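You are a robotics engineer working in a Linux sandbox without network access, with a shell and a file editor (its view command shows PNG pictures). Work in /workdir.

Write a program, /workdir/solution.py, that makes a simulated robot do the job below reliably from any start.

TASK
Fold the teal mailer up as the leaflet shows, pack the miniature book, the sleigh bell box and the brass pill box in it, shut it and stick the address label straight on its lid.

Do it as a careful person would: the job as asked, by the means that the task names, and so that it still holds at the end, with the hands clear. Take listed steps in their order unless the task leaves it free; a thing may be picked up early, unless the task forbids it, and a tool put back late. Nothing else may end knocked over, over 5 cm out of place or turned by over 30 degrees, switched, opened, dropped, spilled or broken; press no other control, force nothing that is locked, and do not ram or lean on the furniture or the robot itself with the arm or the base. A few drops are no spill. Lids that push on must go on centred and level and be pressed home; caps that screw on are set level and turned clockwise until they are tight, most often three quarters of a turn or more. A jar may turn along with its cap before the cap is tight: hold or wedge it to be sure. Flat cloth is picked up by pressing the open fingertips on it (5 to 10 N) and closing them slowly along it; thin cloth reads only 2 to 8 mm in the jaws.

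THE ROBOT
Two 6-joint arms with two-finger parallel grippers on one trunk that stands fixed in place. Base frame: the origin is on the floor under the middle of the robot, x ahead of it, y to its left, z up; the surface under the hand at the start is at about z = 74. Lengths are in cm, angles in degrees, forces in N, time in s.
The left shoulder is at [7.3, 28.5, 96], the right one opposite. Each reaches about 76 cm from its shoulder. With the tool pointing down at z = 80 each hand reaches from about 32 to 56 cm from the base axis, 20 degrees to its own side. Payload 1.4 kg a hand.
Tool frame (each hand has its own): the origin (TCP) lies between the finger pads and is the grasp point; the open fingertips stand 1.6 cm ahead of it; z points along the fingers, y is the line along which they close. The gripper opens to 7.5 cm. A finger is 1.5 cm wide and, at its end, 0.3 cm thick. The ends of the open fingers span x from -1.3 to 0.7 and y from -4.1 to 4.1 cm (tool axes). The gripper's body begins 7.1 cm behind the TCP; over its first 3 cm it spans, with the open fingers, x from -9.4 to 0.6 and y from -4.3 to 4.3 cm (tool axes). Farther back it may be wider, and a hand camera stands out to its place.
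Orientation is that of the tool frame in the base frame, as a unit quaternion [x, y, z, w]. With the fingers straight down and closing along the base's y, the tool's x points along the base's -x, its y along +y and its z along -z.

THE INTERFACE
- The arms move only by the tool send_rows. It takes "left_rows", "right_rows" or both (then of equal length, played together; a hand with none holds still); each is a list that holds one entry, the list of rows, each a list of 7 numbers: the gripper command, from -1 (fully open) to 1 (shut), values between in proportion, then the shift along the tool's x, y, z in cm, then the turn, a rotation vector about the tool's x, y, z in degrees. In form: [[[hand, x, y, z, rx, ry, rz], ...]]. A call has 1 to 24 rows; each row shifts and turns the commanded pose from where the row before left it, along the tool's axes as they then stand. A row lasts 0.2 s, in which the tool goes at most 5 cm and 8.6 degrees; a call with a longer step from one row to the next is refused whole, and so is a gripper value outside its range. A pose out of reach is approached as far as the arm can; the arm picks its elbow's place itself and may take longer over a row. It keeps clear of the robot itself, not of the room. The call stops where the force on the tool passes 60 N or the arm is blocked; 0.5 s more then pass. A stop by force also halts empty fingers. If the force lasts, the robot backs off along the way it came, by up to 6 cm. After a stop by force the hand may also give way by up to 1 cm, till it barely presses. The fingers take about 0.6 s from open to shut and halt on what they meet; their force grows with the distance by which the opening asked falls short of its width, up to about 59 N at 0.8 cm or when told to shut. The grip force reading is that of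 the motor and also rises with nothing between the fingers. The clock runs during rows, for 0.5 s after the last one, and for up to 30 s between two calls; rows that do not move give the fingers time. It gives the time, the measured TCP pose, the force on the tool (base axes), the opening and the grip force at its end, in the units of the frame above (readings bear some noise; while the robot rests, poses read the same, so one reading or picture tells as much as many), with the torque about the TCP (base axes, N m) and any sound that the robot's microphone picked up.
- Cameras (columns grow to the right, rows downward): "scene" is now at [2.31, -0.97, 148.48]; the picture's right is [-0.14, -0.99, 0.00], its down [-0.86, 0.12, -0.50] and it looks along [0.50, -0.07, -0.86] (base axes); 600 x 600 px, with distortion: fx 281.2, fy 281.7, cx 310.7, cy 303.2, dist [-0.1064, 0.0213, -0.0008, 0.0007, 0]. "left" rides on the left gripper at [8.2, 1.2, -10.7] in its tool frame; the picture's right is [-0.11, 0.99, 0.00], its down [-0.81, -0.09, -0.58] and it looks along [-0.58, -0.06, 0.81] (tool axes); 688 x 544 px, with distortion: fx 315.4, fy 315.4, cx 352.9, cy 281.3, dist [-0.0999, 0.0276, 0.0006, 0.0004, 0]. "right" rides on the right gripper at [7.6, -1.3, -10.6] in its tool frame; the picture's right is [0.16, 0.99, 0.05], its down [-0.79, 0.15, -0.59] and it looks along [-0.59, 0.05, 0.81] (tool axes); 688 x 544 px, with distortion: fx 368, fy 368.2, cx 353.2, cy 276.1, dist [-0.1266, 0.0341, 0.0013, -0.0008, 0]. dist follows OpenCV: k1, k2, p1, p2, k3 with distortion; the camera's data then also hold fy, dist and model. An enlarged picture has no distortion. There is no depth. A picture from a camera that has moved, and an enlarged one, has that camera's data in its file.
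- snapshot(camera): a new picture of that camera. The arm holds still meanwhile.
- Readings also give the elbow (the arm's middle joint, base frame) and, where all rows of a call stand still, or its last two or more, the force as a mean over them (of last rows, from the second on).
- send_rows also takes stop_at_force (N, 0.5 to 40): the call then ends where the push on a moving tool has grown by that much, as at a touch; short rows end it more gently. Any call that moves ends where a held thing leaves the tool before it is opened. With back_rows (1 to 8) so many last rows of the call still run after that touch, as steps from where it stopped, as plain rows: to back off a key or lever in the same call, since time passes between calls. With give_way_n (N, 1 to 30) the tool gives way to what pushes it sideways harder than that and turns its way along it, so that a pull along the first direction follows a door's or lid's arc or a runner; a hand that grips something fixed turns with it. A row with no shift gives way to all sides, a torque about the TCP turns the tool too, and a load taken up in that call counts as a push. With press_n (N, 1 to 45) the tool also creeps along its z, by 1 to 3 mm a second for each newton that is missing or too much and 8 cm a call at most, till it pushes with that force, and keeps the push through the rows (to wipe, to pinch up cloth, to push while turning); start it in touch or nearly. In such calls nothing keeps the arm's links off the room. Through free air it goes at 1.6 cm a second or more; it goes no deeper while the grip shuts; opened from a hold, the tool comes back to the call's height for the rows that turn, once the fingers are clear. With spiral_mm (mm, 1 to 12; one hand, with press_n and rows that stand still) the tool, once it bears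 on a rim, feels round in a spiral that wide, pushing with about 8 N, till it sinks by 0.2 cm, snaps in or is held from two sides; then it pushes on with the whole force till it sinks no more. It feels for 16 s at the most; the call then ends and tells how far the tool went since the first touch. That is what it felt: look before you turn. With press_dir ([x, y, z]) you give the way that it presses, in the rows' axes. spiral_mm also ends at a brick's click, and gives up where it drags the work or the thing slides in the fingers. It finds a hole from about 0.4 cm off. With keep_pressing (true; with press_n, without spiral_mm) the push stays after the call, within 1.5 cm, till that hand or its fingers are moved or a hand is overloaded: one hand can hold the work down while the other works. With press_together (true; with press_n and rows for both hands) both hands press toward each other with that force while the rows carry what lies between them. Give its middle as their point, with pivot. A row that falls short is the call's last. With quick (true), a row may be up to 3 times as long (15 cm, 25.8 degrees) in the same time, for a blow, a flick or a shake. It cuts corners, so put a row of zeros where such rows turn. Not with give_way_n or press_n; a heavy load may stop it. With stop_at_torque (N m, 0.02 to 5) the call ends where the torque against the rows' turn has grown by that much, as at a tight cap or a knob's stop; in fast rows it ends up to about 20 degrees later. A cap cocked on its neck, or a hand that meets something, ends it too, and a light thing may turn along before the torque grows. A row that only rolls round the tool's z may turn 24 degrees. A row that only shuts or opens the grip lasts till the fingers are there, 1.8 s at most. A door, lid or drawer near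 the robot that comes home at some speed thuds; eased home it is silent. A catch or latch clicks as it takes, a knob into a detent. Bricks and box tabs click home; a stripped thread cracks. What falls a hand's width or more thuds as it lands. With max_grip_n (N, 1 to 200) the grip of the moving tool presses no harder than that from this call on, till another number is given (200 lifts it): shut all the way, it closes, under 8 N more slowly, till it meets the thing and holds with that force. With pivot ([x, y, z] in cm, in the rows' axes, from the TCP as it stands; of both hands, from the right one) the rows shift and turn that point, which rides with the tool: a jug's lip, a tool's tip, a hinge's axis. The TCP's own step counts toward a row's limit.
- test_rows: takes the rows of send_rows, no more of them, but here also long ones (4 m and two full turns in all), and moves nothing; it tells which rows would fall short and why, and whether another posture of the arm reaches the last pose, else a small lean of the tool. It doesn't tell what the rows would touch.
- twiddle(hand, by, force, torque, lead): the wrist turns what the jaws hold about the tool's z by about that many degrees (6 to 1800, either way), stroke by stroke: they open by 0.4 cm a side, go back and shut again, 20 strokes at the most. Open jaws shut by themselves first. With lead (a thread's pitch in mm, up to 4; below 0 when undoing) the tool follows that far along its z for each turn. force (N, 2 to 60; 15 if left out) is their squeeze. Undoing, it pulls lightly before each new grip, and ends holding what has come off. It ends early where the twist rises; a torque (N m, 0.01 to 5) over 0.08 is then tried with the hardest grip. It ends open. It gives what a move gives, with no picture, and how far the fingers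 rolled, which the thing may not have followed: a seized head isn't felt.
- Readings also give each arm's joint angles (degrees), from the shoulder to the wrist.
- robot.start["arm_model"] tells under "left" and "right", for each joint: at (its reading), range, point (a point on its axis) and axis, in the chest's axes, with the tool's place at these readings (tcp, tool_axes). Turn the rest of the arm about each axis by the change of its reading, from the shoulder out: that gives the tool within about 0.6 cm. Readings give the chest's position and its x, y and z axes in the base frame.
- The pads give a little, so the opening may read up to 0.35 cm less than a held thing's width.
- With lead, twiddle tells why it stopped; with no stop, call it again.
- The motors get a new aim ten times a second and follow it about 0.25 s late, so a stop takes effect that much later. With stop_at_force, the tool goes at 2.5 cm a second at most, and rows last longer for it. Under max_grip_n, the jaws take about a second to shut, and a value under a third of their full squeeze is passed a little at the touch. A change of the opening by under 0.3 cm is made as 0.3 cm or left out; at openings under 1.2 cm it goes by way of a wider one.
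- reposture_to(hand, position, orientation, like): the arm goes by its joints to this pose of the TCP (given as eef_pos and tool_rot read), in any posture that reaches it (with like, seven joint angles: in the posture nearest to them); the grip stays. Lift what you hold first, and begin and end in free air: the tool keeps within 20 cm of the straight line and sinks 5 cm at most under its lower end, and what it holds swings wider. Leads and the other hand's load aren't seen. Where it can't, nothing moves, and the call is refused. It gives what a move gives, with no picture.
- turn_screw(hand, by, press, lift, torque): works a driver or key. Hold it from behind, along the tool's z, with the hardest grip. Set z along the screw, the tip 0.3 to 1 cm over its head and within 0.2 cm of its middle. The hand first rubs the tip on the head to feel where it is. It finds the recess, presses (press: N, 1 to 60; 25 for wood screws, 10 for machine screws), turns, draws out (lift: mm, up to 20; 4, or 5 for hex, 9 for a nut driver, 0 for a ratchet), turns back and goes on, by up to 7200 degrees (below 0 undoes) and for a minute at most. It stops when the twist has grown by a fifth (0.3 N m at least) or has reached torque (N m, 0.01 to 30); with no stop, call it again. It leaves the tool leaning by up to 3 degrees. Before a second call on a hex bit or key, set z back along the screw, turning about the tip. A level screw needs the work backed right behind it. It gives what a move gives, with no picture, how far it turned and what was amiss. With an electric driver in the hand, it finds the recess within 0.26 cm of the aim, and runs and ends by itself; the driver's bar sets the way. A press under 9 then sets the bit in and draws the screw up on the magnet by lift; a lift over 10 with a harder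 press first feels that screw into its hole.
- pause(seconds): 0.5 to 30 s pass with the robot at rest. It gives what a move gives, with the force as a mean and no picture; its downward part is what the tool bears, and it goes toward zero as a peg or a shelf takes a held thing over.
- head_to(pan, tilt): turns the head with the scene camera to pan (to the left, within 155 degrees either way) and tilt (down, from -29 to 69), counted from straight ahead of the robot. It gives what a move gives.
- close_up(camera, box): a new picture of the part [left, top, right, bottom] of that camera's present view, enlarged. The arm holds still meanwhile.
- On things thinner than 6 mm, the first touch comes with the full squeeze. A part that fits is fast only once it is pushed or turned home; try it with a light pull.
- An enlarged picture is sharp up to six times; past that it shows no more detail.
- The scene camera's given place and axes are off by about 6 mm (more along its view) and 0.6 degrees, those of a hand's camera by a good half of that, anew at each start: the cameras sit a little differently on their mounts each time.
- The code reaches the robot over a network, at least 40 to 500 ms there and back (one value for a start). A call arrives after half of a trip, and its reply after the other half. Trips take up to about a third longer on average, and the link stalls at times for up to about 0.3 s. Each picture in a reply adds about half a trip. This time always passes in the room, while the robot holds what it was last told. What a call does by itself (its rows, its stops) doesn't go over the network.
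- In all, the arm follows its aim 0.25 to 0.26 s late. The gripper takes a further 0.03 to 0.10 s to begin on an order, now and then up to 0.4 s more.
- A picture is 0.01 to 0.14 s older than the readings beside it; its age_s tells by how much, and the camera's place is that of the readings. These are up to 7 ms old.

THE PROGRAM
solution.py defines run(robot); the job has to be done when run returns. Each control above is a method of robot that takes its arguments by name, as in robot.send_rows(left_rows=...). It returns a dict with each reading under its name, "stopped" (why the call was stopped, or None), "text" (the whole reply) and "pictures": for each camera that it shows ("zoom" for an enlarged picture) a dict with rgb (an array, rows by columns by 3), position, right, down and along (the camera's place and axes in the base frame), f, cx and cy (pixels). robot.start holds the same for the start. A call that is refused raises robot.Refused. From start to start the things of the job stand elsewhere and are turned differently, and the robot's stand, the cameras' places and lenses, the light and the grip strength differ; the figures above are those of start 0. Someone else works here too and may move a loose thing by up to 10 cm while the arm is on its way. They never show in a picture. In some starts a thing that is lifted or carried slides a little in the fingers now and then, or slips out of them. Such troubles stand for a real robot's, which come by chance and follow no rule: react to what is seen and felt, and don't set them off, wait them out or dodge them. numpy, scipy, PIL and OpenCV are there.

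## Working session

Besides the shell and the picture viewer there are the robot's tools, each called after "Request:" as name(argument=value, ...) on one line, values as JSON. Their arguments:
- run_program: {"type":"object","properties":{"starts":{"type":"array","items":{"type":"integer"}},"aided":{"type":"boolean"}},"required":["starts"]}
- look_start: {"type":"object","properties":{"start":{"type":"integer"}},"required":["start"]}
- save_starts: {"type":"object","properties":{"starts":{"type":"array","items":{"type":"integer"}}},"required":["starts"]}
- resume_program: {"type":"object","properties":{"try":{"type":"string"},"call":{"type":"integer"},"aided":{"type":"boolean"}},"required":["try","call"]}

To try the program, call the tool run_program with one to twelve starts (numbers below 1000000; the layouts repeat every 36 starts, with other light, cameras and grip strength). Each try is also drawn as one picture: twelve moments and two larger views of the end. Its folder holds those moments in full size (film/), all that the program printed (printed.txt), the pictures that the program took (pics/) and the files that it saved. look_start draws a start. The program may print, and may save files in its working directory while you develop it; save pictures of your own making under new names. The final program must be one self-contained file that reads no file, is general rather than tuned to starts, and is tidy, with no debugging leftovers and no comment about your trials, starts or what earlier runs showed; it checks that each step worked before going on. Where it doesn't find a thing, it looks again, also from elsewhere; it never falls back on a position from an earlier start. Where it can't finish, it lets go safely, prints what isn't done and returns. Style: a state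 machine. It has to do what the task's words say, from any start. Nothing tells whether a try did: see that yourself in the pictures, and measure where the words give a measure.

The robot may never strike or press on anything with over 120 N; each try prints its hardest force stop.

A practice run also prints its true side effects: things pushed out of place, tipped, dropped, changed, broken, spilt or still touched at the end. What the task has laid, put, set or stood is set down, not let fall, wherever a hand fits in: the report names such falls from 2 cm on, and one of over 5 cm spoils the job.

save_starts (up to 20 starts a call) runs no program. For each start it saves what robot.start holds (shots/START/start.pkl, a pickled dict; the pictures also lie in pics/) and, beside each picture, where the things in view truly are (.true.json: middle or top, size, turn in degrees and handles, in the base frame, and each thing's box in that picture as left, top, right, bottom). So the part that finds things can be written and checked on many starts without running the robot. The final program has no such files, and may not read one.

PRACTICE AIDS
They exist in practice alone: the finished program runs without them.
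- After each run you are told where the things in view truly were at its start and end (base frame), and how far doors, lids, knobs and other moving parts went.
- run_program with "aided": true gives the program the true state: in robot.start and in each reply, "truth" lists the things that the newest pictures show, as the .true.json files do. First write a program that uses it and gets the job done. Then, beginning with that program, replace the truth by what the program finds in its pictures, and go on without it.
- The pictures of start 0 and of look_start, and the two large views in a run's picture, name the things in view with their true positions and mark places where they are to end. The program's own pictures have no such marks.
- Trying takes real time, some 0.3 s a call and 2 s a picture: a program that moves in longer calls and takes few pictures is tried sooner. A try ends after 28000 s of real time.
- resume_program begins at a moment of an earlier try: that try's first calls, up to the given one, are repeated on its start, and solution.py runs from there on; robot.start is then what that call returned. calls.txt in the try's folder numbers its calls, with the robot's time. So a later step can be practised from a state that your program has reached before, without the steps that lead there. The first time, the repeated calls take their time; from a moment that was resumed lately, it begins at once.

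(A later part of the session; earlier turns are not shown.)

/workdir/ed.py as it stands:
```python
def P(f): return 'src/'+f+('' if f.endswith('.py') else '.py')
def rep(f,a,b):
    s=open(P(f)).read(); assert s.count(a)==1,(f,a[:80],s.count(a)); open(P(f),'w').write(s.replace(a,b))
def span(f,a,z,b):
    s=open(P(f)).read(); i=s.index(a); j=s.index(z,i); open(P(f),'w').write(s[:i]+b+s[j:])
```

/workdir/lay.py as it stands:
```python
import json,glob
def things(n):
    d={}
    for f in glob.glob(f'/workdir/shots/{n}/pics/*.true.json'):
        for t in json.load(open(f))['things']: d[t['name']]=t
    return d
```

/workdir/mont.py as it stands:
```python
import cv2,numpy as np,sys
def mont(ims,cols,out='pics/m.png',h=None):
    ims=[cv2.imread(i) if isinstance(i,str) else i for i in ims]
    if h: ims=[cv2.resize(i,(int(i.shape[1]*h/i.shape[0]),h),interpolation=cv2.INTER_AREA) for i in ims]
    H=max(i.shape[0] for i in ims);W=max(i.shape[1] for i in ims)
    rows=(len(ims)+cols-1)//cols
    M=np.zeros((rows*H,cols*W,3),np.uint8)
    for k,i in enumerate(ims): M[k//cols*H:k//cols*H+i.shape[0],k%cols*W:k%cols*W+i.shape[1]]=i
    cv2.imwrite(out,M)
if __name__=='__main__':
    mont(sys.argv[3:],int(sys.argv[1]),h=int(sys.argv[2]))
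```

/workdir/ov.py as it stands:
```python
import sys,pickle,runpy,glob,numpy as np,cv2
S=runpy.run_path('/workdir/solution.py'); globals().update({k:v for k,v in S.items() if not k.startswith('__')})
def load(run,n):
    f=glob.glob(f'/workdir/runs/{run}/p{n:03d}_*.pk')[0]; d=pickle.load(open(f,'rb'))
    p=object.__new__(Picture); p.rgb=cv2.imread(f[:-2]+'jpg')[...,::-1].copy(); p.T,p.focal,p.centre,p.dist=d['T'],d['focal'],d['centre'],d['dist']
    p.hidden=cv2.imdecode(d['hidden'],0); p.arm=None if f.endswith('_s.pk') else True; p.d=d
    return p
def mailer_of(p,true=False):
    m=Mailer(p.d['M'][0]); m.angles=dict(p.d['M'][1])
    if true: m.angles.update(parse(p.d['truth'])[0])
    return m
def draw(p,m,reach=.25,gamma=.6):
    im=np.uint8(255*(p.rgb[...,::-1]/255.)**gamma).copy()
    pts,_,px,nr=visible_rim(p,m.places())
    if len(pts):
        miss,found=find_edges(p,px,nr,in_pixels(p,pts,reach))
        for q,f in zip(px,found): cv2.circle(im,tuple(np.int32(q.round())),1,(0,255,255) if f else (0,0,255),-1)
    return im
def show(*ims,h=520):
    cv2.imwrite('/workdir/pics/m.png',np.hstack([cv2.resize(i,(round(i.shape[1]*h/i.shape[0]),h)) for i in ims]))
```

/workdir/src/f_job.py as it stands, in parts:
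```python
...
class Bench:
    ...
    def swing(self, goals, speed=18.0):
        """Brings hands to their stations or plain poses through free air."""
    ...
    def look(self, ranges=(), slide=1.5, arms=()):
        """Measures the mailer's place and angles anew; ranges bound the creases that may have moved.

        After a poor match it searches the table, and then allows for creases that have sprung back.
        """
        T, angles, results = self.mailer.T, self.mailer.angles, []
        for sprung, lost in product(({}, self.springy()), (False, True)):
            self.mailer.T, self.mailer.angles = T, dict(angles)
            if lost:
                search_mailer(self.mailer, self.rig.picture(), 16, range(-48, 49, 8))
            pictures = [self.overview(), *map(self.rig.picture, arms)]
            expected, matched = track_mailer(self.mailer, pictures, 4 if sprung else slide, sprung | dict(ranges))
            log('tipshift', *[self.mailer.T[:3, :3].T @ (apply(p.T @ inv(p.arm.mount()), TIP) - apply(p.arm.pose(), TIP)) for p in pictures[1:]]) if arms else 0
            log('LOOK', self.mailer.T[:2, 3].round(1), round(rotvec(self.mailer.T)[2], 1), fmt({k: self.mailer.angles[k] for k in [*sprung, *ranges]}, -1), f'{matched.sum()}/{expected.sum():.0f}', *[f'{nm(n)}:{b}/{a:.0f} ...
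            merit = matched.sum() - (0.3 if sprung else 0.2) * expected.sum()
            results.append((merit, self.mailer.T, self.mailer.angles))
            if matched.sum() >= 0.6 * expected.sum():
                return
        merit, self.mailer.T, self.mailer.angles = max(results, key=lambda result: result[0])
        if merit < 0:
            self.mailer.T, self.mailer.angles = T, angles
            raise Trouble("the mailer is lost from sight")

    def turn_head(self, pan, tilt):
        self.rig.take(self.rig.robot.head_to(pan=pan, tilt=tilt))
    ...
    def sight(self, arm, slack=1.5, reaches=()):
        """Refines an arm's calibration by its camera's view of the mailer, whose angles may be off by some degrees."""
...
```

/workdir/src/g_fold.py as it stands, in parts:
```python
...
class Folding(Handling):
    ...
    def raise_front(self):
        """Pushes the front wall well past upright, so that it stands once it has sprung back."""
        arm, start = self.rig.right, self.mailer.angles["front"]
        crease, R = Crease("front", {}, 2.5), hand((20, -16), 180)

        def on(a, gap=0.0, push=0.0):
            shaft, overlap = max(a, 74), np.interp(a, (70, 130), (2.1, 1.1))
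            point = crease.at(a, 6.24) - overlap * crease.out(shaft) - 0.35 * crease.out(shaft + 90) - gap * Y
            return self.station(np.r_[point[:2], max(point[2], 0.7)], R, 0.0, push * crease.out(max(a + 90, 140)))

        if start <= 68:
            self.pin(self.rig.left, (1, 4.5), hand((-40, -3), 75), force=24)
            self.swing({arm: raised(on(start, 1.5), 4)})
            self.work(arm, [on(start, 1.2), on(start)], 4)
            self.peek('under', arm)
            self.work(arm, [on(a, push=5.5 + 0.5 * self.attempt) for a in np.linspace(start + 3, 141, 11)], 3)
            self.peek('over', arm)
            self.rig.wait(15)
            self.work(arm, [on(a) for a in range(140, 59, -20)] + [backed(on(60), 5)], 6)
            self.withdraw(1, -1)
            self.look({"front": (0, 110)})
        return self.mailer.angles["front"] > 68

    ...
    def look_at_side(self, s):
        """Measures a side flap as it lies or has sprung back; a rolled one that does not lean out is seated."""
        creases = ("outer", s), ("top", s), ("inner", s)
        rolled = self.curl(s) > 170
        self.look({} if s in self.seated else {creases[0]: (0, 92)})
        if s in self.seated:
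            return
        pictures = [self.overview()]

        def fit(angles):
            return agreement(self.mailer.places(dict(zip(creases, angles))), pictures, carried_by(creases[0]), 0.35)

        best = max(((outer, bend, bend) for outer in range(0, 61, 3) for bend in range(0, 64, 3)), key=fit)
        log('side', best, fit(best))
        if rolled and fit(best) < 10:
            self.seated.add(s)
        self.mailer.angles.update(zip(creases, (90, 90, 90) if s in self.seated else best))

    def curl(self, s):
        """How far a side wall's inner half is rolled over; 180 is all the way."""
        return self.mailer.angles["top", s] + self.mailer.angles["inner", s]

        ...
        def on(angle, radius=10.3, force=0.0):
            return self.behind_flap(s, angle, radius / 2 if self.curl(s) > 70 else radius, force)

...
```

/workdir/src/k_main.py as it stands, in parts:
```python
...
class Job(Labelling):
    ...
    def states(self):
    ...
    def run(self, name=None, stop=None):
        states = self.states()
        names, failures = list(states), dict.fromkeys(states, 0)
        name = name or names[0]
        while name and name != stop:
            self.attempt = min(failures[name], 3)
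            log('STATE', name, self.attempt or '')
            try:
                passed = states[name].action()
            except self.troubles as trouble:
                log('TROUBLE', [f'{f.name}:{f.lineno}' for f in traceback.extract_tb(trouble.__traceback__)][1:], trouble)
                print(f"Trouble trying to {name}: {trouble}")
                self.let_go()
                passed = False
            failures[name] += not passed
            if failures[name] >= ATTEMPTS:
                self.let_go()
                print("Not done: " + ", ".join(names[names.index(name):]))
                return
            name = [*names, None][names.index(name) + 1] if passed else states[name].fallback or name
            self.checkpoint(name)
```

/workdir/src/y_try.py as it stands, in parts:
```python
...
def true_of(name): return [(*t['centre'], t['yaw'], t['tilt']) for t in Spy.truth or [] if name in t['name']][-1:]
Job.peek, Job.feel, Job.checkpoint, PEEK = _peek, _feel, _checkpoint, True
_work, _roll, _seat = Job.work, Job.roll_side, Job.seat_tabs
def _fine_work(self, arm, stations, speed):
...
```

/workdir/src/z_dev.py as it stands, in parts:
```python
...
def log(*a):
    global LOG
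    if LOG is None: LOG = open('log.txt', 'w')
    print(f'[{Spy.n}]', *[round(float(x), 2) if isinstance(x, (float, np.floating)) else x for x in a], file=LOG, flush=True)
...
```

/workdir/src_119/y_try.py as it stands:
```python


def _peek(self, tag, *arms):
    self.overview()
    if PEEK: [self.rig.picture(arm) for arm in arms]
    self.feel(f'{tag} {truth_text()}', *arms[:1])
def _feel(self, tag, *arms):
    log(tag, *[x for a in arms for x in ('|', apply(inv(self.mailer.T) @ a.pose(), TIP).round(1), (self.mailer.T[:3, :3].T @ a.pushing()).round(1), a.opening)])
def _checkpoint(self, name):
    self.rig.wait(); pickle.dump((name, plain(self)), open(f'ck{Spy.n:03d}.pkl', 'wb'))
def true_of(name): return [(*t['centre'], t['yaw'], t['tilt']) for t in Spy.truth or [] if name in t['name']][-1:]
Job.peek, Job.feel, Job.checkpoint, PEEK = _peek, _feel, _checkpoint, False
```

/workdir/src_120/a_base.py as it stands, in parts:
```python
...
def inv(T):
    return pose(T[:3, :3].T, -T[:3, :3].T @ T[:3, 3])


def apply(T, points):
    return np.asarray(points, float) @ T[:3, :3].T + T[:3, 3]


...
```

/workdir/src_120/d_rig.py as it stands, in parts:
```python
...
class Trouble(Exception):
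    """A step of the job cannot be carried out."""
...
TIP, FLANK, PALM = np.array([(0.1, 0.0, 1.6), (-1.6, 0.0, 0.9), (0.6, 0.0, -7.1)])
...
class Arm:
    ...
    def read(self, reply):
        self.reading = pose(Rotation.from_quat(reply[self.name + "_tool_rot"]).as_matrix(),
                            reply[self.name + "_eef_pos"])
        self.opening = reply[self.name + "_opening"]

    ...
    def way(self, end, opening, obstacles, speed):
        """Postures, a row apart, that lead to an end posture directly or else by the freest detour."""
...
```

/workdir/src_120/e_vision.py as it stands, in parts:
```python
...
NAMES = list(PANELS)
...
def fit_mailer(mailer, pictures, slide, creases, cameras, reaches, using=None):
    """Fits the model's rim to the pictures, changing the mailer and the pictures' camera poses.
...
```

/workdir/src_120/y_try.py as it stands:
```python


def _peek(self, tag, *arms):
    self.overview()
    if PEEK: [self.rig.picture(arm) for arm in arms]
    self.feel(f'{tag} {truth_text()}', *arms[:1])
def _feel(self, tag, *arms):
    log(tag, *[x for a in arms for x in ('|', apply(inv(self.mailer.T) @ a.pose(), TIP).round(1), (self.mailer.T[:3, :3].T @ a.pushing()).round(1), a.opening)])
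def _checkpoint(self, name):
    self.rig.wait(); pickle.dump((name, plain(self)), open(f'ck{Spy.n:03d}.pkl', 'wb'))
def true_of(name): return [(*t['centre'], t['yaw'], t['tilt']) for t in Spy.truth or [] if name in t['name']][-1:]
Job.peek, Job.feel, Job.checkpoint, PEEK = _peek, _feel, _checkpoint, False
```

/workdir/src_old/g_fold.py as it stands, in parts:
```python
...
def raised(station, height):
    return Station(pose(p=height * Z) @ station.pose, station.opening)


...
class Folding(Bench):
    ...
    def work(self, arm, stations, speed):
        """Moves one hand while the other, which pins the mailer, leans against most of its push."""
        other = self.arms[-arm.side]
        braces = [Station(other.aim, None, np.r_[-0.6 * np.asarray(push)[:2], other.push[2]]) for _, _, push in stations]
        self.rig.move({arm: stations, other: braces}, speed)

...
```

```bash
cd /workdir && cat > e.py <<'EOF'
from ed import *
span('g_fold', '''        creases = ("outer", s), ("top", s), ("inner", s)
        rolled''', '''
        def fit(angles):''', '''        creases, rolled = [("outer", s), ("top", s), ("inner", s)], self.curl(s) > 170
        pictures = self.look({} if s in self.seated else {creases[0]: (0, 92)})
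''')
rep('g_fold', 'if rolled and fit(best) < 10:', 'if rolled and self.mailer.angles[creases[0]] > 62 and fit(best) < 10:')
rep('f_job', '''            if matched.sum() >= 0.6 * expected.sum():
                return
''', '''            if matched.sum() >= 0.6 * expected.sum():
                return pictures
''')
rep('f_job', '''            raise Trouble("the mailer is lost from sight")
''', '''            raise Trouble("the mailer is lost from sight")
        return pictures
''')
rep('f_job', '''        After a poor match it searches the table, and then allows for creases that have sprung back.
''', '''        After a poor match it searches the table, and then allows for creases that have sprung back. It gives the
        pictures that it took last.
''')
EOF
python3 e.py; for s in 26 7 12 13 25 2 62 33; do echo $s $(grep -A5 -m1 "\] rolling" runs/122_start$s/log.txt | grep -o "LOOK.* [0-9]*/[0-9][0-9][0-9] " | sed 's/LOOK//') "| low:" $(grep -o " [0-9]*/[0-9][0-9][0-9] " runs/122_start$s/log.txt | awk -F/ '$1<0.6*$2'); done; grep -h "unpinned\|\] laid\|released" runs/122_start{137,26,138}/log.txt | cut -c1-75 | head -9; grep -c "STATE" runs/122_*/log.txt | tr '\n' ' '; grep "STATE\|TROUBLE" runs/122_start138/log.txt | sed -n 5,22p | cut -c1-50 | tr '\n' ';'
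```

```text
26 [40.8 -1.5] -91.6 Or=79 290/329 | low:
7 [40.3 -0.8] -89.7 Or=82 265/321 | low:
12 [42.7 -2.5] -89.9 Or=80 254/321 | low:
13 [40.1 10.5] -90.1 Or=81 293/338 | low:
25 [40. 6.4] -86.8 Or=85 287/333 | low:
2 [40.2 -3.9] -90.1 Or=83 281/330 | low:
62 [40.2 -2.5] -90.2 Or=86 270/329 | low:
33 [39.8 0.5] -97.0 Or=82 274/316 [39.7 0.6] -97.2 Or=84 280/318 | low: 152/489 218/514
[152] unpinned Wr=28 @39.6,-1.7,-88 tilt19 | [11.4 16.2  9.8] [-0.6  0.5  0
[155] laid Wr=29 @40.5,-1.0,-90 | [11.5 18.4  1.6] [-0.4 -0.2  0. ] 0.26
[158] released Wr=26 @40.5,-1.0,-90 | [16.2 18.6  4.5] [-0.8  0.3 -0.6] 4.4
[142] unpinned Wr=27 @38.3,-4.6,-87 tilt18 | [11.6 16.4  9.9] [-0.2  0.4  0
[145] laid Wr=29 @39.3,-3.9,-88 | [11.6 18.6  1.6] [-0.9  1.  -0.1] 0.24
[148] released Wr=22 @39.3,-3.9,-88 | [15.9 18.7  4.3] [-0.5  0.1 -0.2] 4.3
[145] unpinned Wr=25 @44.9,13.5,-89 tilt19 | [11.1 16.1  9.7] [-0.9  1.4 -0
[148] laid Wr=28 @45.2,13.7,-88 tilt1 | [11.5 18.8  1.8] [ 0.1 -0.5 -0.2] 0
[151] released Wr=19 @45.2,13.6,-88 | [15.9 18.7  4.4] [ 0.5 -0.6 -0.2] 4.3
runs/122_start12/log.txt:15 runs/122_start13/log.txt:15 runs/122_start137/log.txt:35 runs/122_start138/log.txt:43 runs/122_start2/log.txt:15 runs/122_start25/log.txt:15 runs/122_start26/log.txt:15 runs/122_start33/log.txt:19 runs/122_start62/log.txt:15 runs/122_start7/log.txt:15 [76] STATE lay the blank ready ;[94] STATE lift the lid's wing ;[124] STATE crease the front wall ;[154] STATE raise the front wall ;[177] STATE lay the blank ready ;[192] STATE lift the lid's wing ;[194] STATE crease the front wall ;[224] STATE raise the front wall 1;[247] STATE lay the blank ready ;[261] STATE lift the lid's wing ;[263] STATE crease the front wall ;[293] STATE raise the front wall 2;[316] STATE make room for the back wall ;[318]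 STATE raise the back wall ;[356] STATE fold the right ears in ;[396] STATE fold the left ears in ;[425] STATE make room for the right side ;[438] STATE bend the right side up ;
```

```bash
cd /workdir && grep -h -A11 "STATE raise the front" runs/122_start138/log.txt | grep "under\|over\|LOOK.*front=.*|" | sed 's/  */ /g' | cut -c1-130; echo; grep -h -A11 "STATE raise the front" runs/122_start{26,7,13,137}/log.txt | grep "under\|over" | sed 's/  */ /g' | cut -c1-130; R=runs/122_start138; n=$(grep -m1 "\] under" $R/log.txt | grep -o "[0-9]*" | head -1); python3 mont.py 3 450 $R/p$((n-1))_s.jpg $R/p${n}_r.jpg $R/p$((n+4))_r.jpg
```

```text
[166] under @45.2,13.6,-88 | [ 2.7 -13. 0.4] [-1.2 2.7 -1.6] 0.0
[170] over front=10 @45.2,13.6,-88 | [ 3.9 -1.2 2.3] [ 0.2 -0.1 0. ] 0.0
[176] LOOK [45.4 13.5] -88.1 front=10 401/411 | true front=10 @45.2,13.6,-88
[236] under @45.2,13.4,-90 | [ 2.5 -13.2 0.6] [-1.4 3.6 -2.3] 0.0
[240] over front=12 @45.2,13.4,-90 | [ 4.1 -1.1 2.2] [ 0. 0.3 -0.4] 0.0
[246] LOOK [45.4 13.4] -90.4 front=12 365/377 | true front=12 @45.2,13.4,-90
[305] under front=4 @44.6,13.2,-90 | [ 2.5 -13.4 0.4] [-1. 3.2 -1.9] 0.0
[309] over front=140 FEl=-12 FEr=-12 @44.6,13.2,-90 | [ 2.9 -2.1 4.2] [-1.5 5.1 -7.4] 0.0
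[315] LOOK [44.9 13.2] -90.2 front=79 560/588 | true front=80 @44.6,13.2,-90

[163] under front=19 @39.7,-4.4,-88 | [ 2.4 -11.8 0.5] [ 0.7 -1.3 2.8] 0.0
[167] over front=136 FEl=-3 FEr=-3 @39.7,-4.4,-88 | [ 2.5 -2.1 3.6] [ 0.5 3. -3.2] 0.0
[179] under front=20 @39.3,-1.4,-92 | [ 2.4 -11.7 0.8] [-0.3 0.3 -1.1] 0.0
[183] over front=135 @39.3,-1.4,-92 | [ 2.4 -2.1 3.7] [ 0.5 3.1 -4. ] 0.0
[163] under front=19 @39.6,9.0,-95 | [ 2.3 -11.8 0.6] [-0.2 0.2 -0. ] 0.0
[167] over front=136 FEl=-3 FEr=-3 @39.6,9.0,-95 | [ 2.6 -2.4 3.5] [-0.3 3.7 -4.4] 0.0
[173] under front=20 @40.6,-1.1,-90 | [ 2.4 -11.5 0.9] [-0.6 1. -2.1] 0.0
[177] over front=133 @41.1,-1.1,-90 | [ 2.5 -1.9 3.9] [ 0.1 3.3 -4.9] 0.0
```

```bash
cd /workdir && cat > t2.py <<'EOF'
from ov import *
import re
np.set_printoptions(precision=2,suppress=True)
for r in sorted(glob.glob('runs/122_*')):
    T=open(r+'/log.txt').read()
    for n in re.findall(r'pinned.*\n(?:.*way.*\n)?\[(\d+)\] under',T):
        p=load(r[5:],int(n)); m=mailer_of(p); H=p.d['hands'][1][0]; T0=p.T.copy()
        if '138' in r: m.angles['front']=2
        e,k,sp=fit_mailer(m,[p],0.0,dict.fromkeys(NAMES[1:],1.5),[(2.0,5.0)],(1.5,.8,.4,.2,.2))
        print(r[9:],n,int(e.sum()),k.sum(),m.T[:3,:3].T@(apply(p.T@inv(T0)@H,TIP)-apply(H,TIP)))
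EOF
python3 t2.py
```

```text
start12 175 96 77 [-0.04  0.03  0.17]
start13 163 94 84 [ 0.01 -0.05  0.08]
start137 173 121 104 [-0.29 -0.28  0.14]
start138 166 110 91 [0.59 1.07 0.14]
start138 236 111 93 [0.55 1.12 0.13]
start138 305 111 90 [0.61 1.1  0.21]
start2 185 93 75 [-0.23 -0.26  0.11]
start25 194 119 101 [-0.16 -0.13  0.15]
start26 163 95 75 [-0.43 -0.34  0.12]
start33 180 97 83 [-0.27 -0.2   0.1 ]
start62 179 81 64 [-0.02 -0.1   0.28]
start7 179 88 81 [-0.26 -0.22  0.04]
```

View /workdir/pics/m.png

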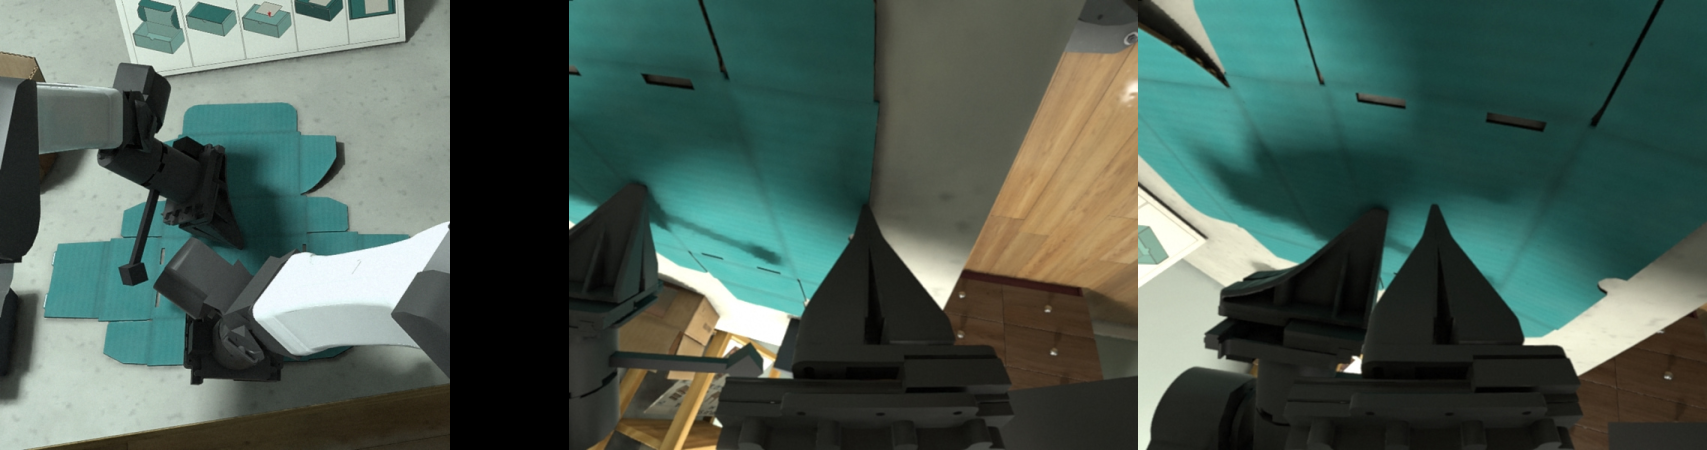

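```bash
cd /workdir && cat > e.py <<'EOF'
from ed import *
rep('g_fold', '''            self.swing({arm: raised(on(start, 1.5), 4)})
            self.work(arm, [on(start, 1.2), on(start)], 4)
''', '''            self.swing({arm: raised(on(start, 1.5), 4)})
            self.sight(arm, reaches=(1.5,))
            self.work(arm, [raised(on(start, 1.8), 2), on(start, 1.5), on(start)], 4)
''')
s=open('src/y_try.py').read(); s=s[:s.index('_work, _roll')].replace('_checkpoint, True','_checkpoint, False'); open('src/y_try.py','w').write(s)
rep('k_main', '''                passed = states[name].action()
''', '''                passed = states[name].action()
                if not passed:
                    print(f"The check failed after trying to {name}")
''')
EOF
python3 e.py && ./build.sh && grep -n "def look_at_side" -A16 src/g_fold.py && cat all.py | head -20 && timeout 500 python3 all.py "[7,30,2,25,10,11,26,29]" 2>&1 | tail -12 | cut -c1-200
```

```text
224:    def look_at_side(self, s):
225-        """Measures a side flap as it lies or has sprung back; a rolled one that does not lean out is seated."""
226-        creases, rolled = [("outer", s), ("top", s), ("inner", s)], self.curl(s) > 170
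227-        pictures = self.look({} if s in self.seated else {creases[0]: (0, 92)})
228-
229-        def fit(angles):
230-            return agreement(self.mailer.places(dict(zip(creases, angles))), pictures, carried_by(creases[0]), 0.35)
231-
232-        best = max(((outer, bend, bend) for outer in range(0, 61, 3) for bend in range(0, 64, 3)), key=fit)
233-        log('side', best, fit(best))
234-        if rolled and self.mailer.angles[creases[0]] > 62 and fit(best) < 10:
235-            self.seated.add(s)
236-        self.mailer.angles.update(zip(creases, (90, 90, 90) if s in self.seated else best))
237-
238-    def curl(self, s):
239-        """How far a side wall's inner half is rolled over; 180 is all the way."""
240-        return self.mailer.angles["top", s] + self.mailer.angles["inner", s]
"""all.py layouts [first last] : kinematic run of the whole chain on the true layouts"""
from dry import *
import dry,grid
from lay import things
worst=grid.worst; _c=grid._clear
def clear3(Ts,ops,real=True):
    r=_c(Ts,ops,real)
    if real:
        for n in HANDS:
            a,t=spheres(n,Ts[n],ops[n])
            for k,b in S.JOB.fixtures.items():
                d=Boxes([b]).gaps(a[:,:3])-a[:,3]
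                if d.min()<r.get('fix',(99,))[0]: r['fix']=(d.min(),n[0]+t[d.argmin()]+'/'+k)
    return r
grid._clear=clear3
def world(n):
    T=things(n); M=T['teal mailer']; dz=74-(M['centre'][2]-.15)
    P=lambda t,z=None:pose(turn(Z,t['yaw']),(*t['centre'][:2],t['centre'][2]+dz if z is None else z))
    j,r=setup(*M['centre'][:2],M['yaw']); r.quiet=True
    s=pickle.load(open(f'shots/{n}/start.pkl','rb')); p=Picture(s['pictures']['scene']); z=74-dz
                                      ~~~~~~~~~~~~^^
  File "solution.py", line 1605, in raise_flap
    self.look_at_side(s)
    ~~~~~~~~~~~~~~~~~^^^
  File "solution.py", line 1588, in look_at_side
    best = max(((outer, bend, bend) for outer in range(0, 61, 3) for bend in range(0, 64, 3)), key=fit)
  File "solution.py", line 1586, in fit
    return agreement(self.mailer.places(dict(zip(creases, angles))), pictures, carried_by(creases[0]), 0.35)
  File "solution.py", line 764, in agreement
    for picture in pictures:
                   ^^^^^^^^
TypeError: 'NoneType' object is not iterable
```

```bash
cd /workdir && grep -n "look" dry.py all.py | cut -c1-220; sed -n 20,60p all.py | cut -c1-220
```

```text
dry.py:78:    for f in ('peek','look','feel','sight'): setattr(j,f,lambda *a,**k:None)
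all.py:32:    j.look=lambda ranges=(),slide=0,arms=():j.mailer.angles.update(front=88,back=88) if len(arms)==2 else None
    s=pickle.load(open(f'shots/{n}/start.pkl','rb')); p=Picture(s['pictures']['scene']); z=74-dz
    for h in HANDS: p.hide(Arm(s,h).solids())
    if 'address label' in T: j.label=P(T['address label'])
    else: j.label=pose(p=dz*Z)@match_label(p,pose(p=(42,28,z+7.5)),36,.4,range(-180,1,10))[0]
    j.fixtures['feeder']=j.label,np.vstack([FEEDER,LABEL])
    if 'order tray' in T: t=T['order tray']; j.fixtures['tray']=P(t,74),block(*[(-a/2,a/2) for a in t['size'][:2]],(0,2.4))
    C,m=find_carton(p,pose(p=(64,34,z)))
    if m>.45: j.fixtures['carton']=pose(p=dz*Z)@C,CARTON
    K=pickle.load(open('cartons.pkl','rb'))
    if n in K: j.fixtures['carton']=K[n],CARTON
    for a in j.arms.values(): a.pushing=lambda a=a:a.push
    j.is_shut=lambda:(j.swing({j.rig.right: j.station((13.5,-2,5),sided(1,45,0,180),OPEN)}),j.withdraw(1))
    j.look=lambda ranges=(),slide=0,arms=():j.mailer.angles.update(front=88,back=88) if len(arms)==2 else None
    j.find_label=lambda p:True; j.rig.picture=lambda *a,**k:None
    return j,r
def peel(j):
    arm=j.rig.left; at=partial(j.on_label,j.label); j.plan_pinch([j.mailer.T]); j.swing({arm:at(-6,3,4.)})
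    j.rig.move({arm:[at(-5,-1.8,4.),at(-3.2,-1.8,4.),at(-2.4,.3,4.),at(-1.8,.35),at(-4,9)]}); j.label_on_lid=lambda:j.mailer.T@ON_LID
W,E,R1,B=grid.W,grid.E,grid.R1,grid.B
AFTER={'crease the':dict(front=22),'raise the front':dict(front=82),"lid's wing":dict(Wr=27),'back wall':dict(W,Wr=5),'right ears':dict(FEr=92,BEr=92),'left ears in':dict(E,front=82,back=81),'right side up':dict(Or=40),'
if __name__=='__main__':
  for n in eval(sys.argv[1]):
    j,r=world(n); st_=j.states(); out=[]; goals=[]; sw=[]; j.peek=lambda t,*a:sw.append(t[4:]) if 'ear' in str(t) else 0; S.log=lambda *a:goals.append(f'L{a[1]}') if a and str(a[0])=='wing lean' and a[1]<55 else 0
    for k,(name,state) in enumerate(st_.items()):
        if k<4: continue
        worst.clear(); e=''; r.least=.9 if 'side over' in name else .25
        moving=any(w in name for w in('ready','square','room','turn the'))
        if moving or len(sys.argv)<3 or any(w in name for w in sys.argv[2].split(',')):
          try:
            if name=='pack the book': grid.stow(j)
            elif name.startswith('peel'): peel(j)
            elif not name.startswith('pack'): state.action()
          except Trouble as t:
            e=f'X{[f.lineno for f in traceback.extract_tb(t.__traceback__) if f.name not in("move","follow","swing","work","both")][-1]} '+str(t)[4]+str(t)[str(t).find('['):-1].replace('.','').replace('  ',' ')+' '
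            w=dict(worst); j.rest(*j.arms.values()); worst.clear(); worst.update(w)
        e+=' '.join(f'{k}={v[0]:.1f}({v[1] if k!="joint" else v[1][0]}:{v[2]})' for k,v in worst.items() if v[0]<{'joint':0,'card':-1.1 if 'side over' in name else -.2 if name not in('lower the lid','shut the lid') else 
        if 'left ears in' in name: goals.append(f'E({j.mailer.T[0,3]:.0f},{j.mailer.T[1,3]:.0f},{rotvec(j.mailer.T)[2]:.0f}) {sw[-2:]}')
        if e and ('box to' not in name or len(sys.argv)<3): out.append(f'   {name[-16:]}: {e}')
        for key,a in AFTER.items():
            if key in name and not moving: j.mailer.angles.update({m:v for m in NAMES for k,v in a.items() if k in (nm(m),nm(m)[:-1])})
        if moving: goals.append(f'({j.mailer.T[0,3]:.0f},{j.mailer.T[1,3]:.0f},{rotvec(j.mailer.T)[2]:.0f})')
```

```bash
cd /workdir && sed -i 's/^    j.find_label=lambda p:True;/    j.look_at_side=lambda s:None; j.find_label=lambda p:True;/' all.py && timeout 560 python3 all.py "[7,30,2,25,10,11,26,29]" 2>&1 | tail -30 | cut -c1-180
```

```text
7 (40,-2,-90) (40,-2,-90) E(40,-2,-90) ['[40. -7. 98.] 2.4', '[35.  5. 93.] 2.5'] (40,-2,-90) (40,-6,-90) (40,-6,-90) (40,-6,-90) (42,6,-90)
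30 (44,13,-90) (44,13,-90) E(44,13,-84) ['[ 40. -12.  98.] 1.0', '[22. -5. 45.] 1.3'] (43,15,-90) (43,3,-90) (43,10,-90) (43,5,-90) (43,5,-90)
   the left ears in: fix=0.3(lcam/feeder:1558)
2 (40,-2,-90) (40,-2,-90) E(40,-4,-90) ['[40. -7. 98.] 2.4', '[22.  5. 45.] 2.2'] (40,-4,-90) (40,-11,-90) (40,-4,-90) (40,-4,-90) L50 (42,6,-90)
   the left ears in: fix=1.6(lcam/feeder:1558)
25 (40,3,-90) (40,3,-90) E(40,-0,-90) ['[ 40. -12.  98.] 2.5', '[ 35. -25.  93.] 1.5'] (40,-0,-90) (40,-7,-90) (40,-7,-90) (40,-7,-90) (42,6,-90)
10 (40,-8,-90) (40,-8,-90) E(40,-10,-90) ['[ 40. -12.  98.] 2.2', '[35.  5. 93.] 2.5'] (40,-6,-90) (40,-18,-90) (40,-7,-90) (40,-7,-90) (42,6,-90)
11 (40,5,-90) (40,5,-90) E(40,5,-90) ['[40. -7. 98.] 2.4', '[35.  5. 93.] 2.5'] (40,5,-90) (40,3,-90) (40,3,-90) (40,3,-90) (42,6,-103)
26 (40,-3,-90) (40,-3,-90) E(40,-11,-90) ['[ 40. -12.  98.] 2.5', '[ 35.   5. 120.] 0.6'] (40,-3,-90) (40,-11,-90) (40,-15,-90) (40,-15,-90) (42,6,-90)
   box to the label: fix=1.5(lcarr/carton:1303)
29 (40,-0,-90) (40,-0,-90) E(40,-0,-90) ['[40. -7. 98.] 2.2', '[35.  5. 93.] 2.5'] (40,-0,-90) (40,-7,-90) (40,-5,-90) (40,-5,-90) (42,6,-90)
```

Request:
run_program(starts=[137,138,33,12,133,147,150,158,161,165,171,179], aided=true)

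```text
start 137: the program ran to its end; ended at 1620 s after 903 calls; force stops 0; side effects: none; picture: runs/123_start137/film.png
truly, at the start (base frame, cm): teal mailer middle [38.4, -2.0, 74.1], turned -72.0 degrees; miniature book middle [54.2, -46.3, 75.4], turned 114.0 degrees; teal mailer inside top [38.8, -1.8, 74.2], turned -72.0 degrees; sleigh bell box middle [51.2, -33.0, 75.5], turned 13.0 degrees; brass pill box middle [51.8, -40.6, 75.4], turned 155.0 degrees; address label middle [38.7, 34.6, 81.4], turned -67.0 degrees; teal mailer left front ear middle [26.2, 6.8, 74.1], turned to -0.0 degrees (shut 90.0, open 0.0); teal mailer left outer wall middle [34.4, 10.4, 74.1], turned to -0.0 degrees (shut 90.0, open 0.0); teal mailer left wall top middle [33.3, 13.7, 74.1], turned to 0.0 degrees (shut 90.0, open 0.0); teal mailer front wall middle [29.9, -4.8, 74.1], turned to 0.0 degrees (shut 90.0, open 0.0); teal mailer left inner wall middle [32.2, 17.0, 74.1], turned to 0.0 degrees (shut 90.0, open 0.0); teal mailer left back ear middle [43.1, 12.3, 74.1], turned to 0.0 degrees (shut 90.0, open 0.0); teal mailer back wall middle [47.1, 0.9, 74.1], turned to -0.0 degrees (shut 90.0, open 0.0); teal mailer right front ear middle [33.8, -16.3, 74.1], turned to -0.0 degrees (shut 90.0, open 0.0); teal mailer right outer wall middle [42.5, -14.3, 74.1], turned to -0.0 degrees (shut 90.0, open 0.0); teal mailer left lid wing middle [52.1, 14.2, 74.1], turned to 0.0 degrees (shut 90.0, open 0.0)
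truly, at the end (base frame, cm): teal mailer middle [45.2, 7.6, 74.1], turned -89.0 degrees; address label middle [45.1, 7.7, 80.3], turned -89.0 degrees; label feeder middle [42.2, 36.0, 77.7], turned -67.0 degrees; mailing carton back flap middle [58.7, 34.3, 83.4], turned to 27.6 degrees (shut -90.0, open 60.0); order tray middle [53.5, -39.5, 74.6], turned 26.0 degrees; mailing carton right flap middle [62.5, 45.1, 83.3], turned to 5.6 degrees (shut -90.0, open 60.0); teal mailer left wall top middle [45.0, 17.1, 80.4], turned to 89.7 degrees (shut 90.0, open 0.0); teal mailer left front ear middle [41.7, 17.0, 77.1], turned to 89.9 degrees (shut 90.0, open 0.0); teal mailer left outer wall middle [45.0, 17.5, 77.3], turned to 89.6 degrees (shut 90.0, open 0.0); teal mailer left inner wall middle [45.1, 16.8, 77.3], turned to 89.7 degrees (shut 90.0, open 0.0); teal mailer left lid wing middle [45.2, 16.2, 77.8], turned to 91.8 degrees (shut 90.0, open 0.0)
truly, parts that move: teal mailer left front ear turns from 90 (shut) to 0 (open) degrees: -0 at the start, -1.1 to 166.9 on the way, 89.9 at the end; teal mailer left outer wall turns from 90 (shut) to 0 (open) degrees: -0 at the start, -4.2 to 90.6 on the way, 89.6 at the end; teal mailer left wall top turns from 90 (shut) to 0 (open) degrees: 0 at the start, 0 to 97.6 on the way, 89.7 at the end; teal mailer front wall turns from 90 (shut) to 0 (open) degrees: 0 at the start, 0 to 134.4 on the way, 89.5 at the end; teal mailer left inner wall turns from 90 (shut) to 0 (open) degrees: 0 at the start, 0 to 106.2 on the way, 89.7 at the end; teal mailer left back ear turns from 90 (shut) to 0 (open) degrees: 0 at the start, -3.1 to 163.3 on the way, 89.5 at the end; teal mailer back wall turns from 90 (shut)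 to 0 (open) degrees: -0 at the start, -0 to 91.2 on the way, 90.8 at the end; teal mailer right front ear turns from 90 (shut) to 0 (open) degrees: -0 at the start, -1.1 to 169.2 on the way, 90 at the end
Trouble trying to roll the right side over: the front and back walls do not stand upright
Trouble trying to roll the right side over: a side wall does not roll over
Trouble trying to roll the right side over: the front and back walls do not stand upright
Trouble trying to roll the right side over: the front and back walls do not stand upright
Trouble trying to roll the left side over: the box slides from under the holding hand
Trouble trying to pack the pill box: the pill box is not in the fingers

start 138: the program ran to its end; ended at 1789 s after 887 calls; force stops 0; side effects: none; picture: runs/123_start138/film.png
truly, at the start (base frame, cm): teal mailer middle [46.1, 16.1, 74.9], turned -76.0 degrees; miniature book middle [53.6, -28.3, 76.2], turned -35.0 degrees; teal mailer inside top [46.4, 16.2, 75.1], turned -76.0 degrees; sleigh bell box middle [40.7, -21.1, 76.4], turned 55.0 degrees; brass pill box middle [47.9, -25.8, 76.2], turned 147.0 degrees; address label middle [32.1, 45.2, 82.3], turned -84.0 degrees; label feeder middle [35.8, 45.5, 78.5], turned -84.0 degrees; teal mailer left inner wall middle [41.2, 35.4, 74.9], turned to 0.0 degrees (shut 90.0, open 0.0); teal mailer left wall top middle [42.0, 32.0, 74.9], turned to 0.0 degrees (shut 90.0, open 0.0); teal mailer left front ear middle [34.5, 25.6, 74.9], turned to -0.0 degrees (shut 90.0, open 0.0); teal mailer left outer wall middle [42.9, 28.7, 74.9], turned to -0.0 degrees (shut 90.0, open 0.0); mailing carton front flap middle [59.1, 50.0, 84.5], turned to 6.0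 degrees (shut -90.0, open 60.0); teal mailer left back ear middle [51.8, 30.0, 74.9], turned to 0.0 degrees (shut 90.0, open 0.0); order tray middle [47.3, -25.3, 75.4], turned 52.0 degrees; mailing carton right flap middle [63.6, 40.3, 84.1], turned to 5.0 degrees (shut -90.0, open 60.0); teal mailer front wall middle [37.3, 13.9, 74.9], turned to 0.0 degrees (shut 90.0, open 0.0)
truly, at the end (base frame, cm): teal mailer middle [43.0, 4.9, 74.9], turned -89.0 degrees; address label middle [43.5, 5.4, 81.2], turned -88.0 degrees; label feeder middle [35.8, 45.6, 78.5], turned -84.0 degrees; mailing carton front flap middle [59.1, 50.0, 84.5], turned to 6.0 degrees (shut -90.0, open 60.0); order tray middle [48.0, -24.9, 75.4], turned 49.0 degrees; mailing carton right flap middle [63.6, 40.3, 84.1], turned to 5.0 degrees (shut -90.0, open 60.0); teal mailer left wall top middle [42.8, 14.4, 81.3], turned to 88.8 degrees (shut 90.0, open 0.0); teal mailer left front ear middle [39.5, 14.3, 78.0], turned to 90.0 degrees (shut 90.0, open 0.0); teal mailer left outer wall middle [42.8, 14.7, 78.1], turned to 89.6 degrees (shut 90.0, open 0.0); teal mailer left inner wall middle [42.8, 14.0, 78.2], turned to 90.6 degrees (shut 90.0, open 0.0); teal mailer left lid wing middle [42.9, 13.4, 78.7], turned to 93.6 degrees (shut 90.0, open 0.0)
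truly, parts that move: teal mailer left inner wall turns from 90 (shut) to 0 (open) degrees: 0 at the start, 0 to 117 on the way, 90.6 at the end; teal mailer left wall top turns from 90 (shut) to 0 (open) degrees: 0 at the start, 0 to 90.1 on the way, 88.8 at the end; teal mailer left front ear turns from 90 (shut) to 0 (open) degrees: -0 at the start, -4.7 to 167.1 on the way, 90 at the end; teal mailer left outer wall turns from 90 (shut) to 0 (open) degrees: -0 at the start, -5.2 to 90.5 on the way, 89.6 at the end; mailing carton front flap turns from -90 (shut) to 60 (open) degrees: 6 at the start, 6 to 6 on the way, 6 at the end; teal mailer left back ear turns from 90 (shut) to 0 (open) degrees: 0 at the start, -4.6 to 159.3 on the way, 89.5 at the end; mailing carton right flap turns from -90 (shut) to 60 (open) degrees: 5 at the start, 5 to 5 on the way, 5 at the end; teal mailer front wall turns from 90 (shut) to 0 (open) degrees: 0 at the start, 0 to 137.1 on the way, 89.4 at the end
The check failed after trying to roll the right side over
Trouble trying to pack the book: the book is not in the fingers

start 33: the program ran to its end; ended at 1345 s after 692 calls; force stops 0; side effects: none; picture: runs/123_start33/film.png
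truly, at the start (base frame, cm): teal mailer middle [37.6, -5.7, 74.5], turned -124.0 degrees; miniature book middle [31.3, -48.6, 75.8], turned -178.0 degrees; teal mailer inside top [37.9, -6.0, 74.7], turned -124.0 degrees; sleigh bell box middle [31.9, -33.2, 76.0], turned 90.0 degrees; brass pill box middle [31.8, -40.6, 75.9], turned -5.0 degrees; address label middle [40.1, 33.0, 81.9], turned -78.0 degrees; teal mailer front wall middle [30.1, -0.7, 74.5], turned to 0.0 degrees (shut 90.0, open 0.0); teal mailer right front ear middle [23.4, -10.8, 74.5], turned to -0.0 degrees (shut 90.0, open 0.0); order tray middle [32.7, -40.6, 75.0], turned -1.0 degrees; teal mailer right inner wall middle [26.5, -22.3, 74.5], turned to 0.0 degrees (shut 90.0, open 0.0); teal mailer left front ear middle [36.9, 9.3, 74.5], turned to -0.0 degrees (shut 90.0, open 0.0); teal mailer right outer wall middle [30.4, -16.5, 74.5], turned to -0.0 degrees (shut 90.0, open 0.0); teal mailer right wall top middle [28.4, -19.4, 74.5], turned to 0.0 degrees (shut 90.0, open 0.0); teal mailer right back ear middle [38.3, -20.8, 74.5], turned to 0.0 degrees (shut 90.0, open 0.0); teal mailer left outer wall middle [44.8, 5.1, 74.5], turned to -0.0 degrees (shut 90.0, open 0.0); teal mailer back wall middle [45.1, -10.8, 74.5], turned to -0.0 degrees (shut 90.0, open 0.0)
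truly, at the end (base frame, cm): teal mailer middle [45.8, 6.5, 74.5], turned -99.0 degrees; address label middle [46.0, 6.7, 80.8], turned -99.0 degrees; order tray middle [32.6, -40.7, 75.0], turned -1.0 degrees; label feeder middle [43.7, 33.8, 78.1], turned -78.0 degrees; teal mailer left wall top middle [47.2, 15.9, 80.8], turned to 93.9 degrees (shut 90.0, open 0.0); teal mailer left front ear middle [43.9, 16.4, 77.6], turned to 89.9 degrees (shut 90.0, open 0.0); teal mailer left outer wall middle [47.3, 16.3, 77.7], turned to 89.6 degrees (shut 90.0, open 0.0); teal mailer left inner wall middle [47.1, 15.6, 77.7], turned to 85.4 degrees (shut 90.0, open 0.0); teal mailer left lid wing middle [47.1, 14.9, 78.3], turned to 94.4 degrees (shut 90.0, open 0.0)
truly, parts that move: teal mailer front wall turns from 90 (shut) to 0 (open) degrees: 0 at the start, 0 to 134.9 on the way, 89.4 at the end; teal mailer right front ear turns from 90 (shut) to 0 (open) degrees: -0 at the start, -1.4 to 165.1 on the way, 90 at the end; teal mailer right inner wall turns from 90 (shut) to 0 (open) degrees: 0 at the start, 0 to 100.4 on the way, 88.9 at the end; teal mailer left front ear turns from 90 (shut) to 0 (open) degrees: -0 at the start, -1.4 to 170 on the way, 89.9 at the end; teal mailer right outer wall turns from 90 (shut) to 0 (open) degrees: -0 at the start, -0.8 to 91 on the way, 89.6 at the end; teal mailer right wall top turns from 90 (shut) to 0 (open) degrees: 0 at the start, 0 to 90.7 on the way, 90.4 at the end; teal mailer right back ear turns from 90 (shut) to 0 (open) degrees: 0 at the start, -1.5 to 156.3 on the way, 89.5 at the end; teal mailer left outer wall turns from 90 (shut) to 0 (open) degrees: -0 at the start, -3.1 to 90.4 on the way, 89.6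 at the end

start 12: the program ran to its end; ended at 1529 s after 767 calls; force stops 0; side effects: none; picture: runs/123_start12/film.png
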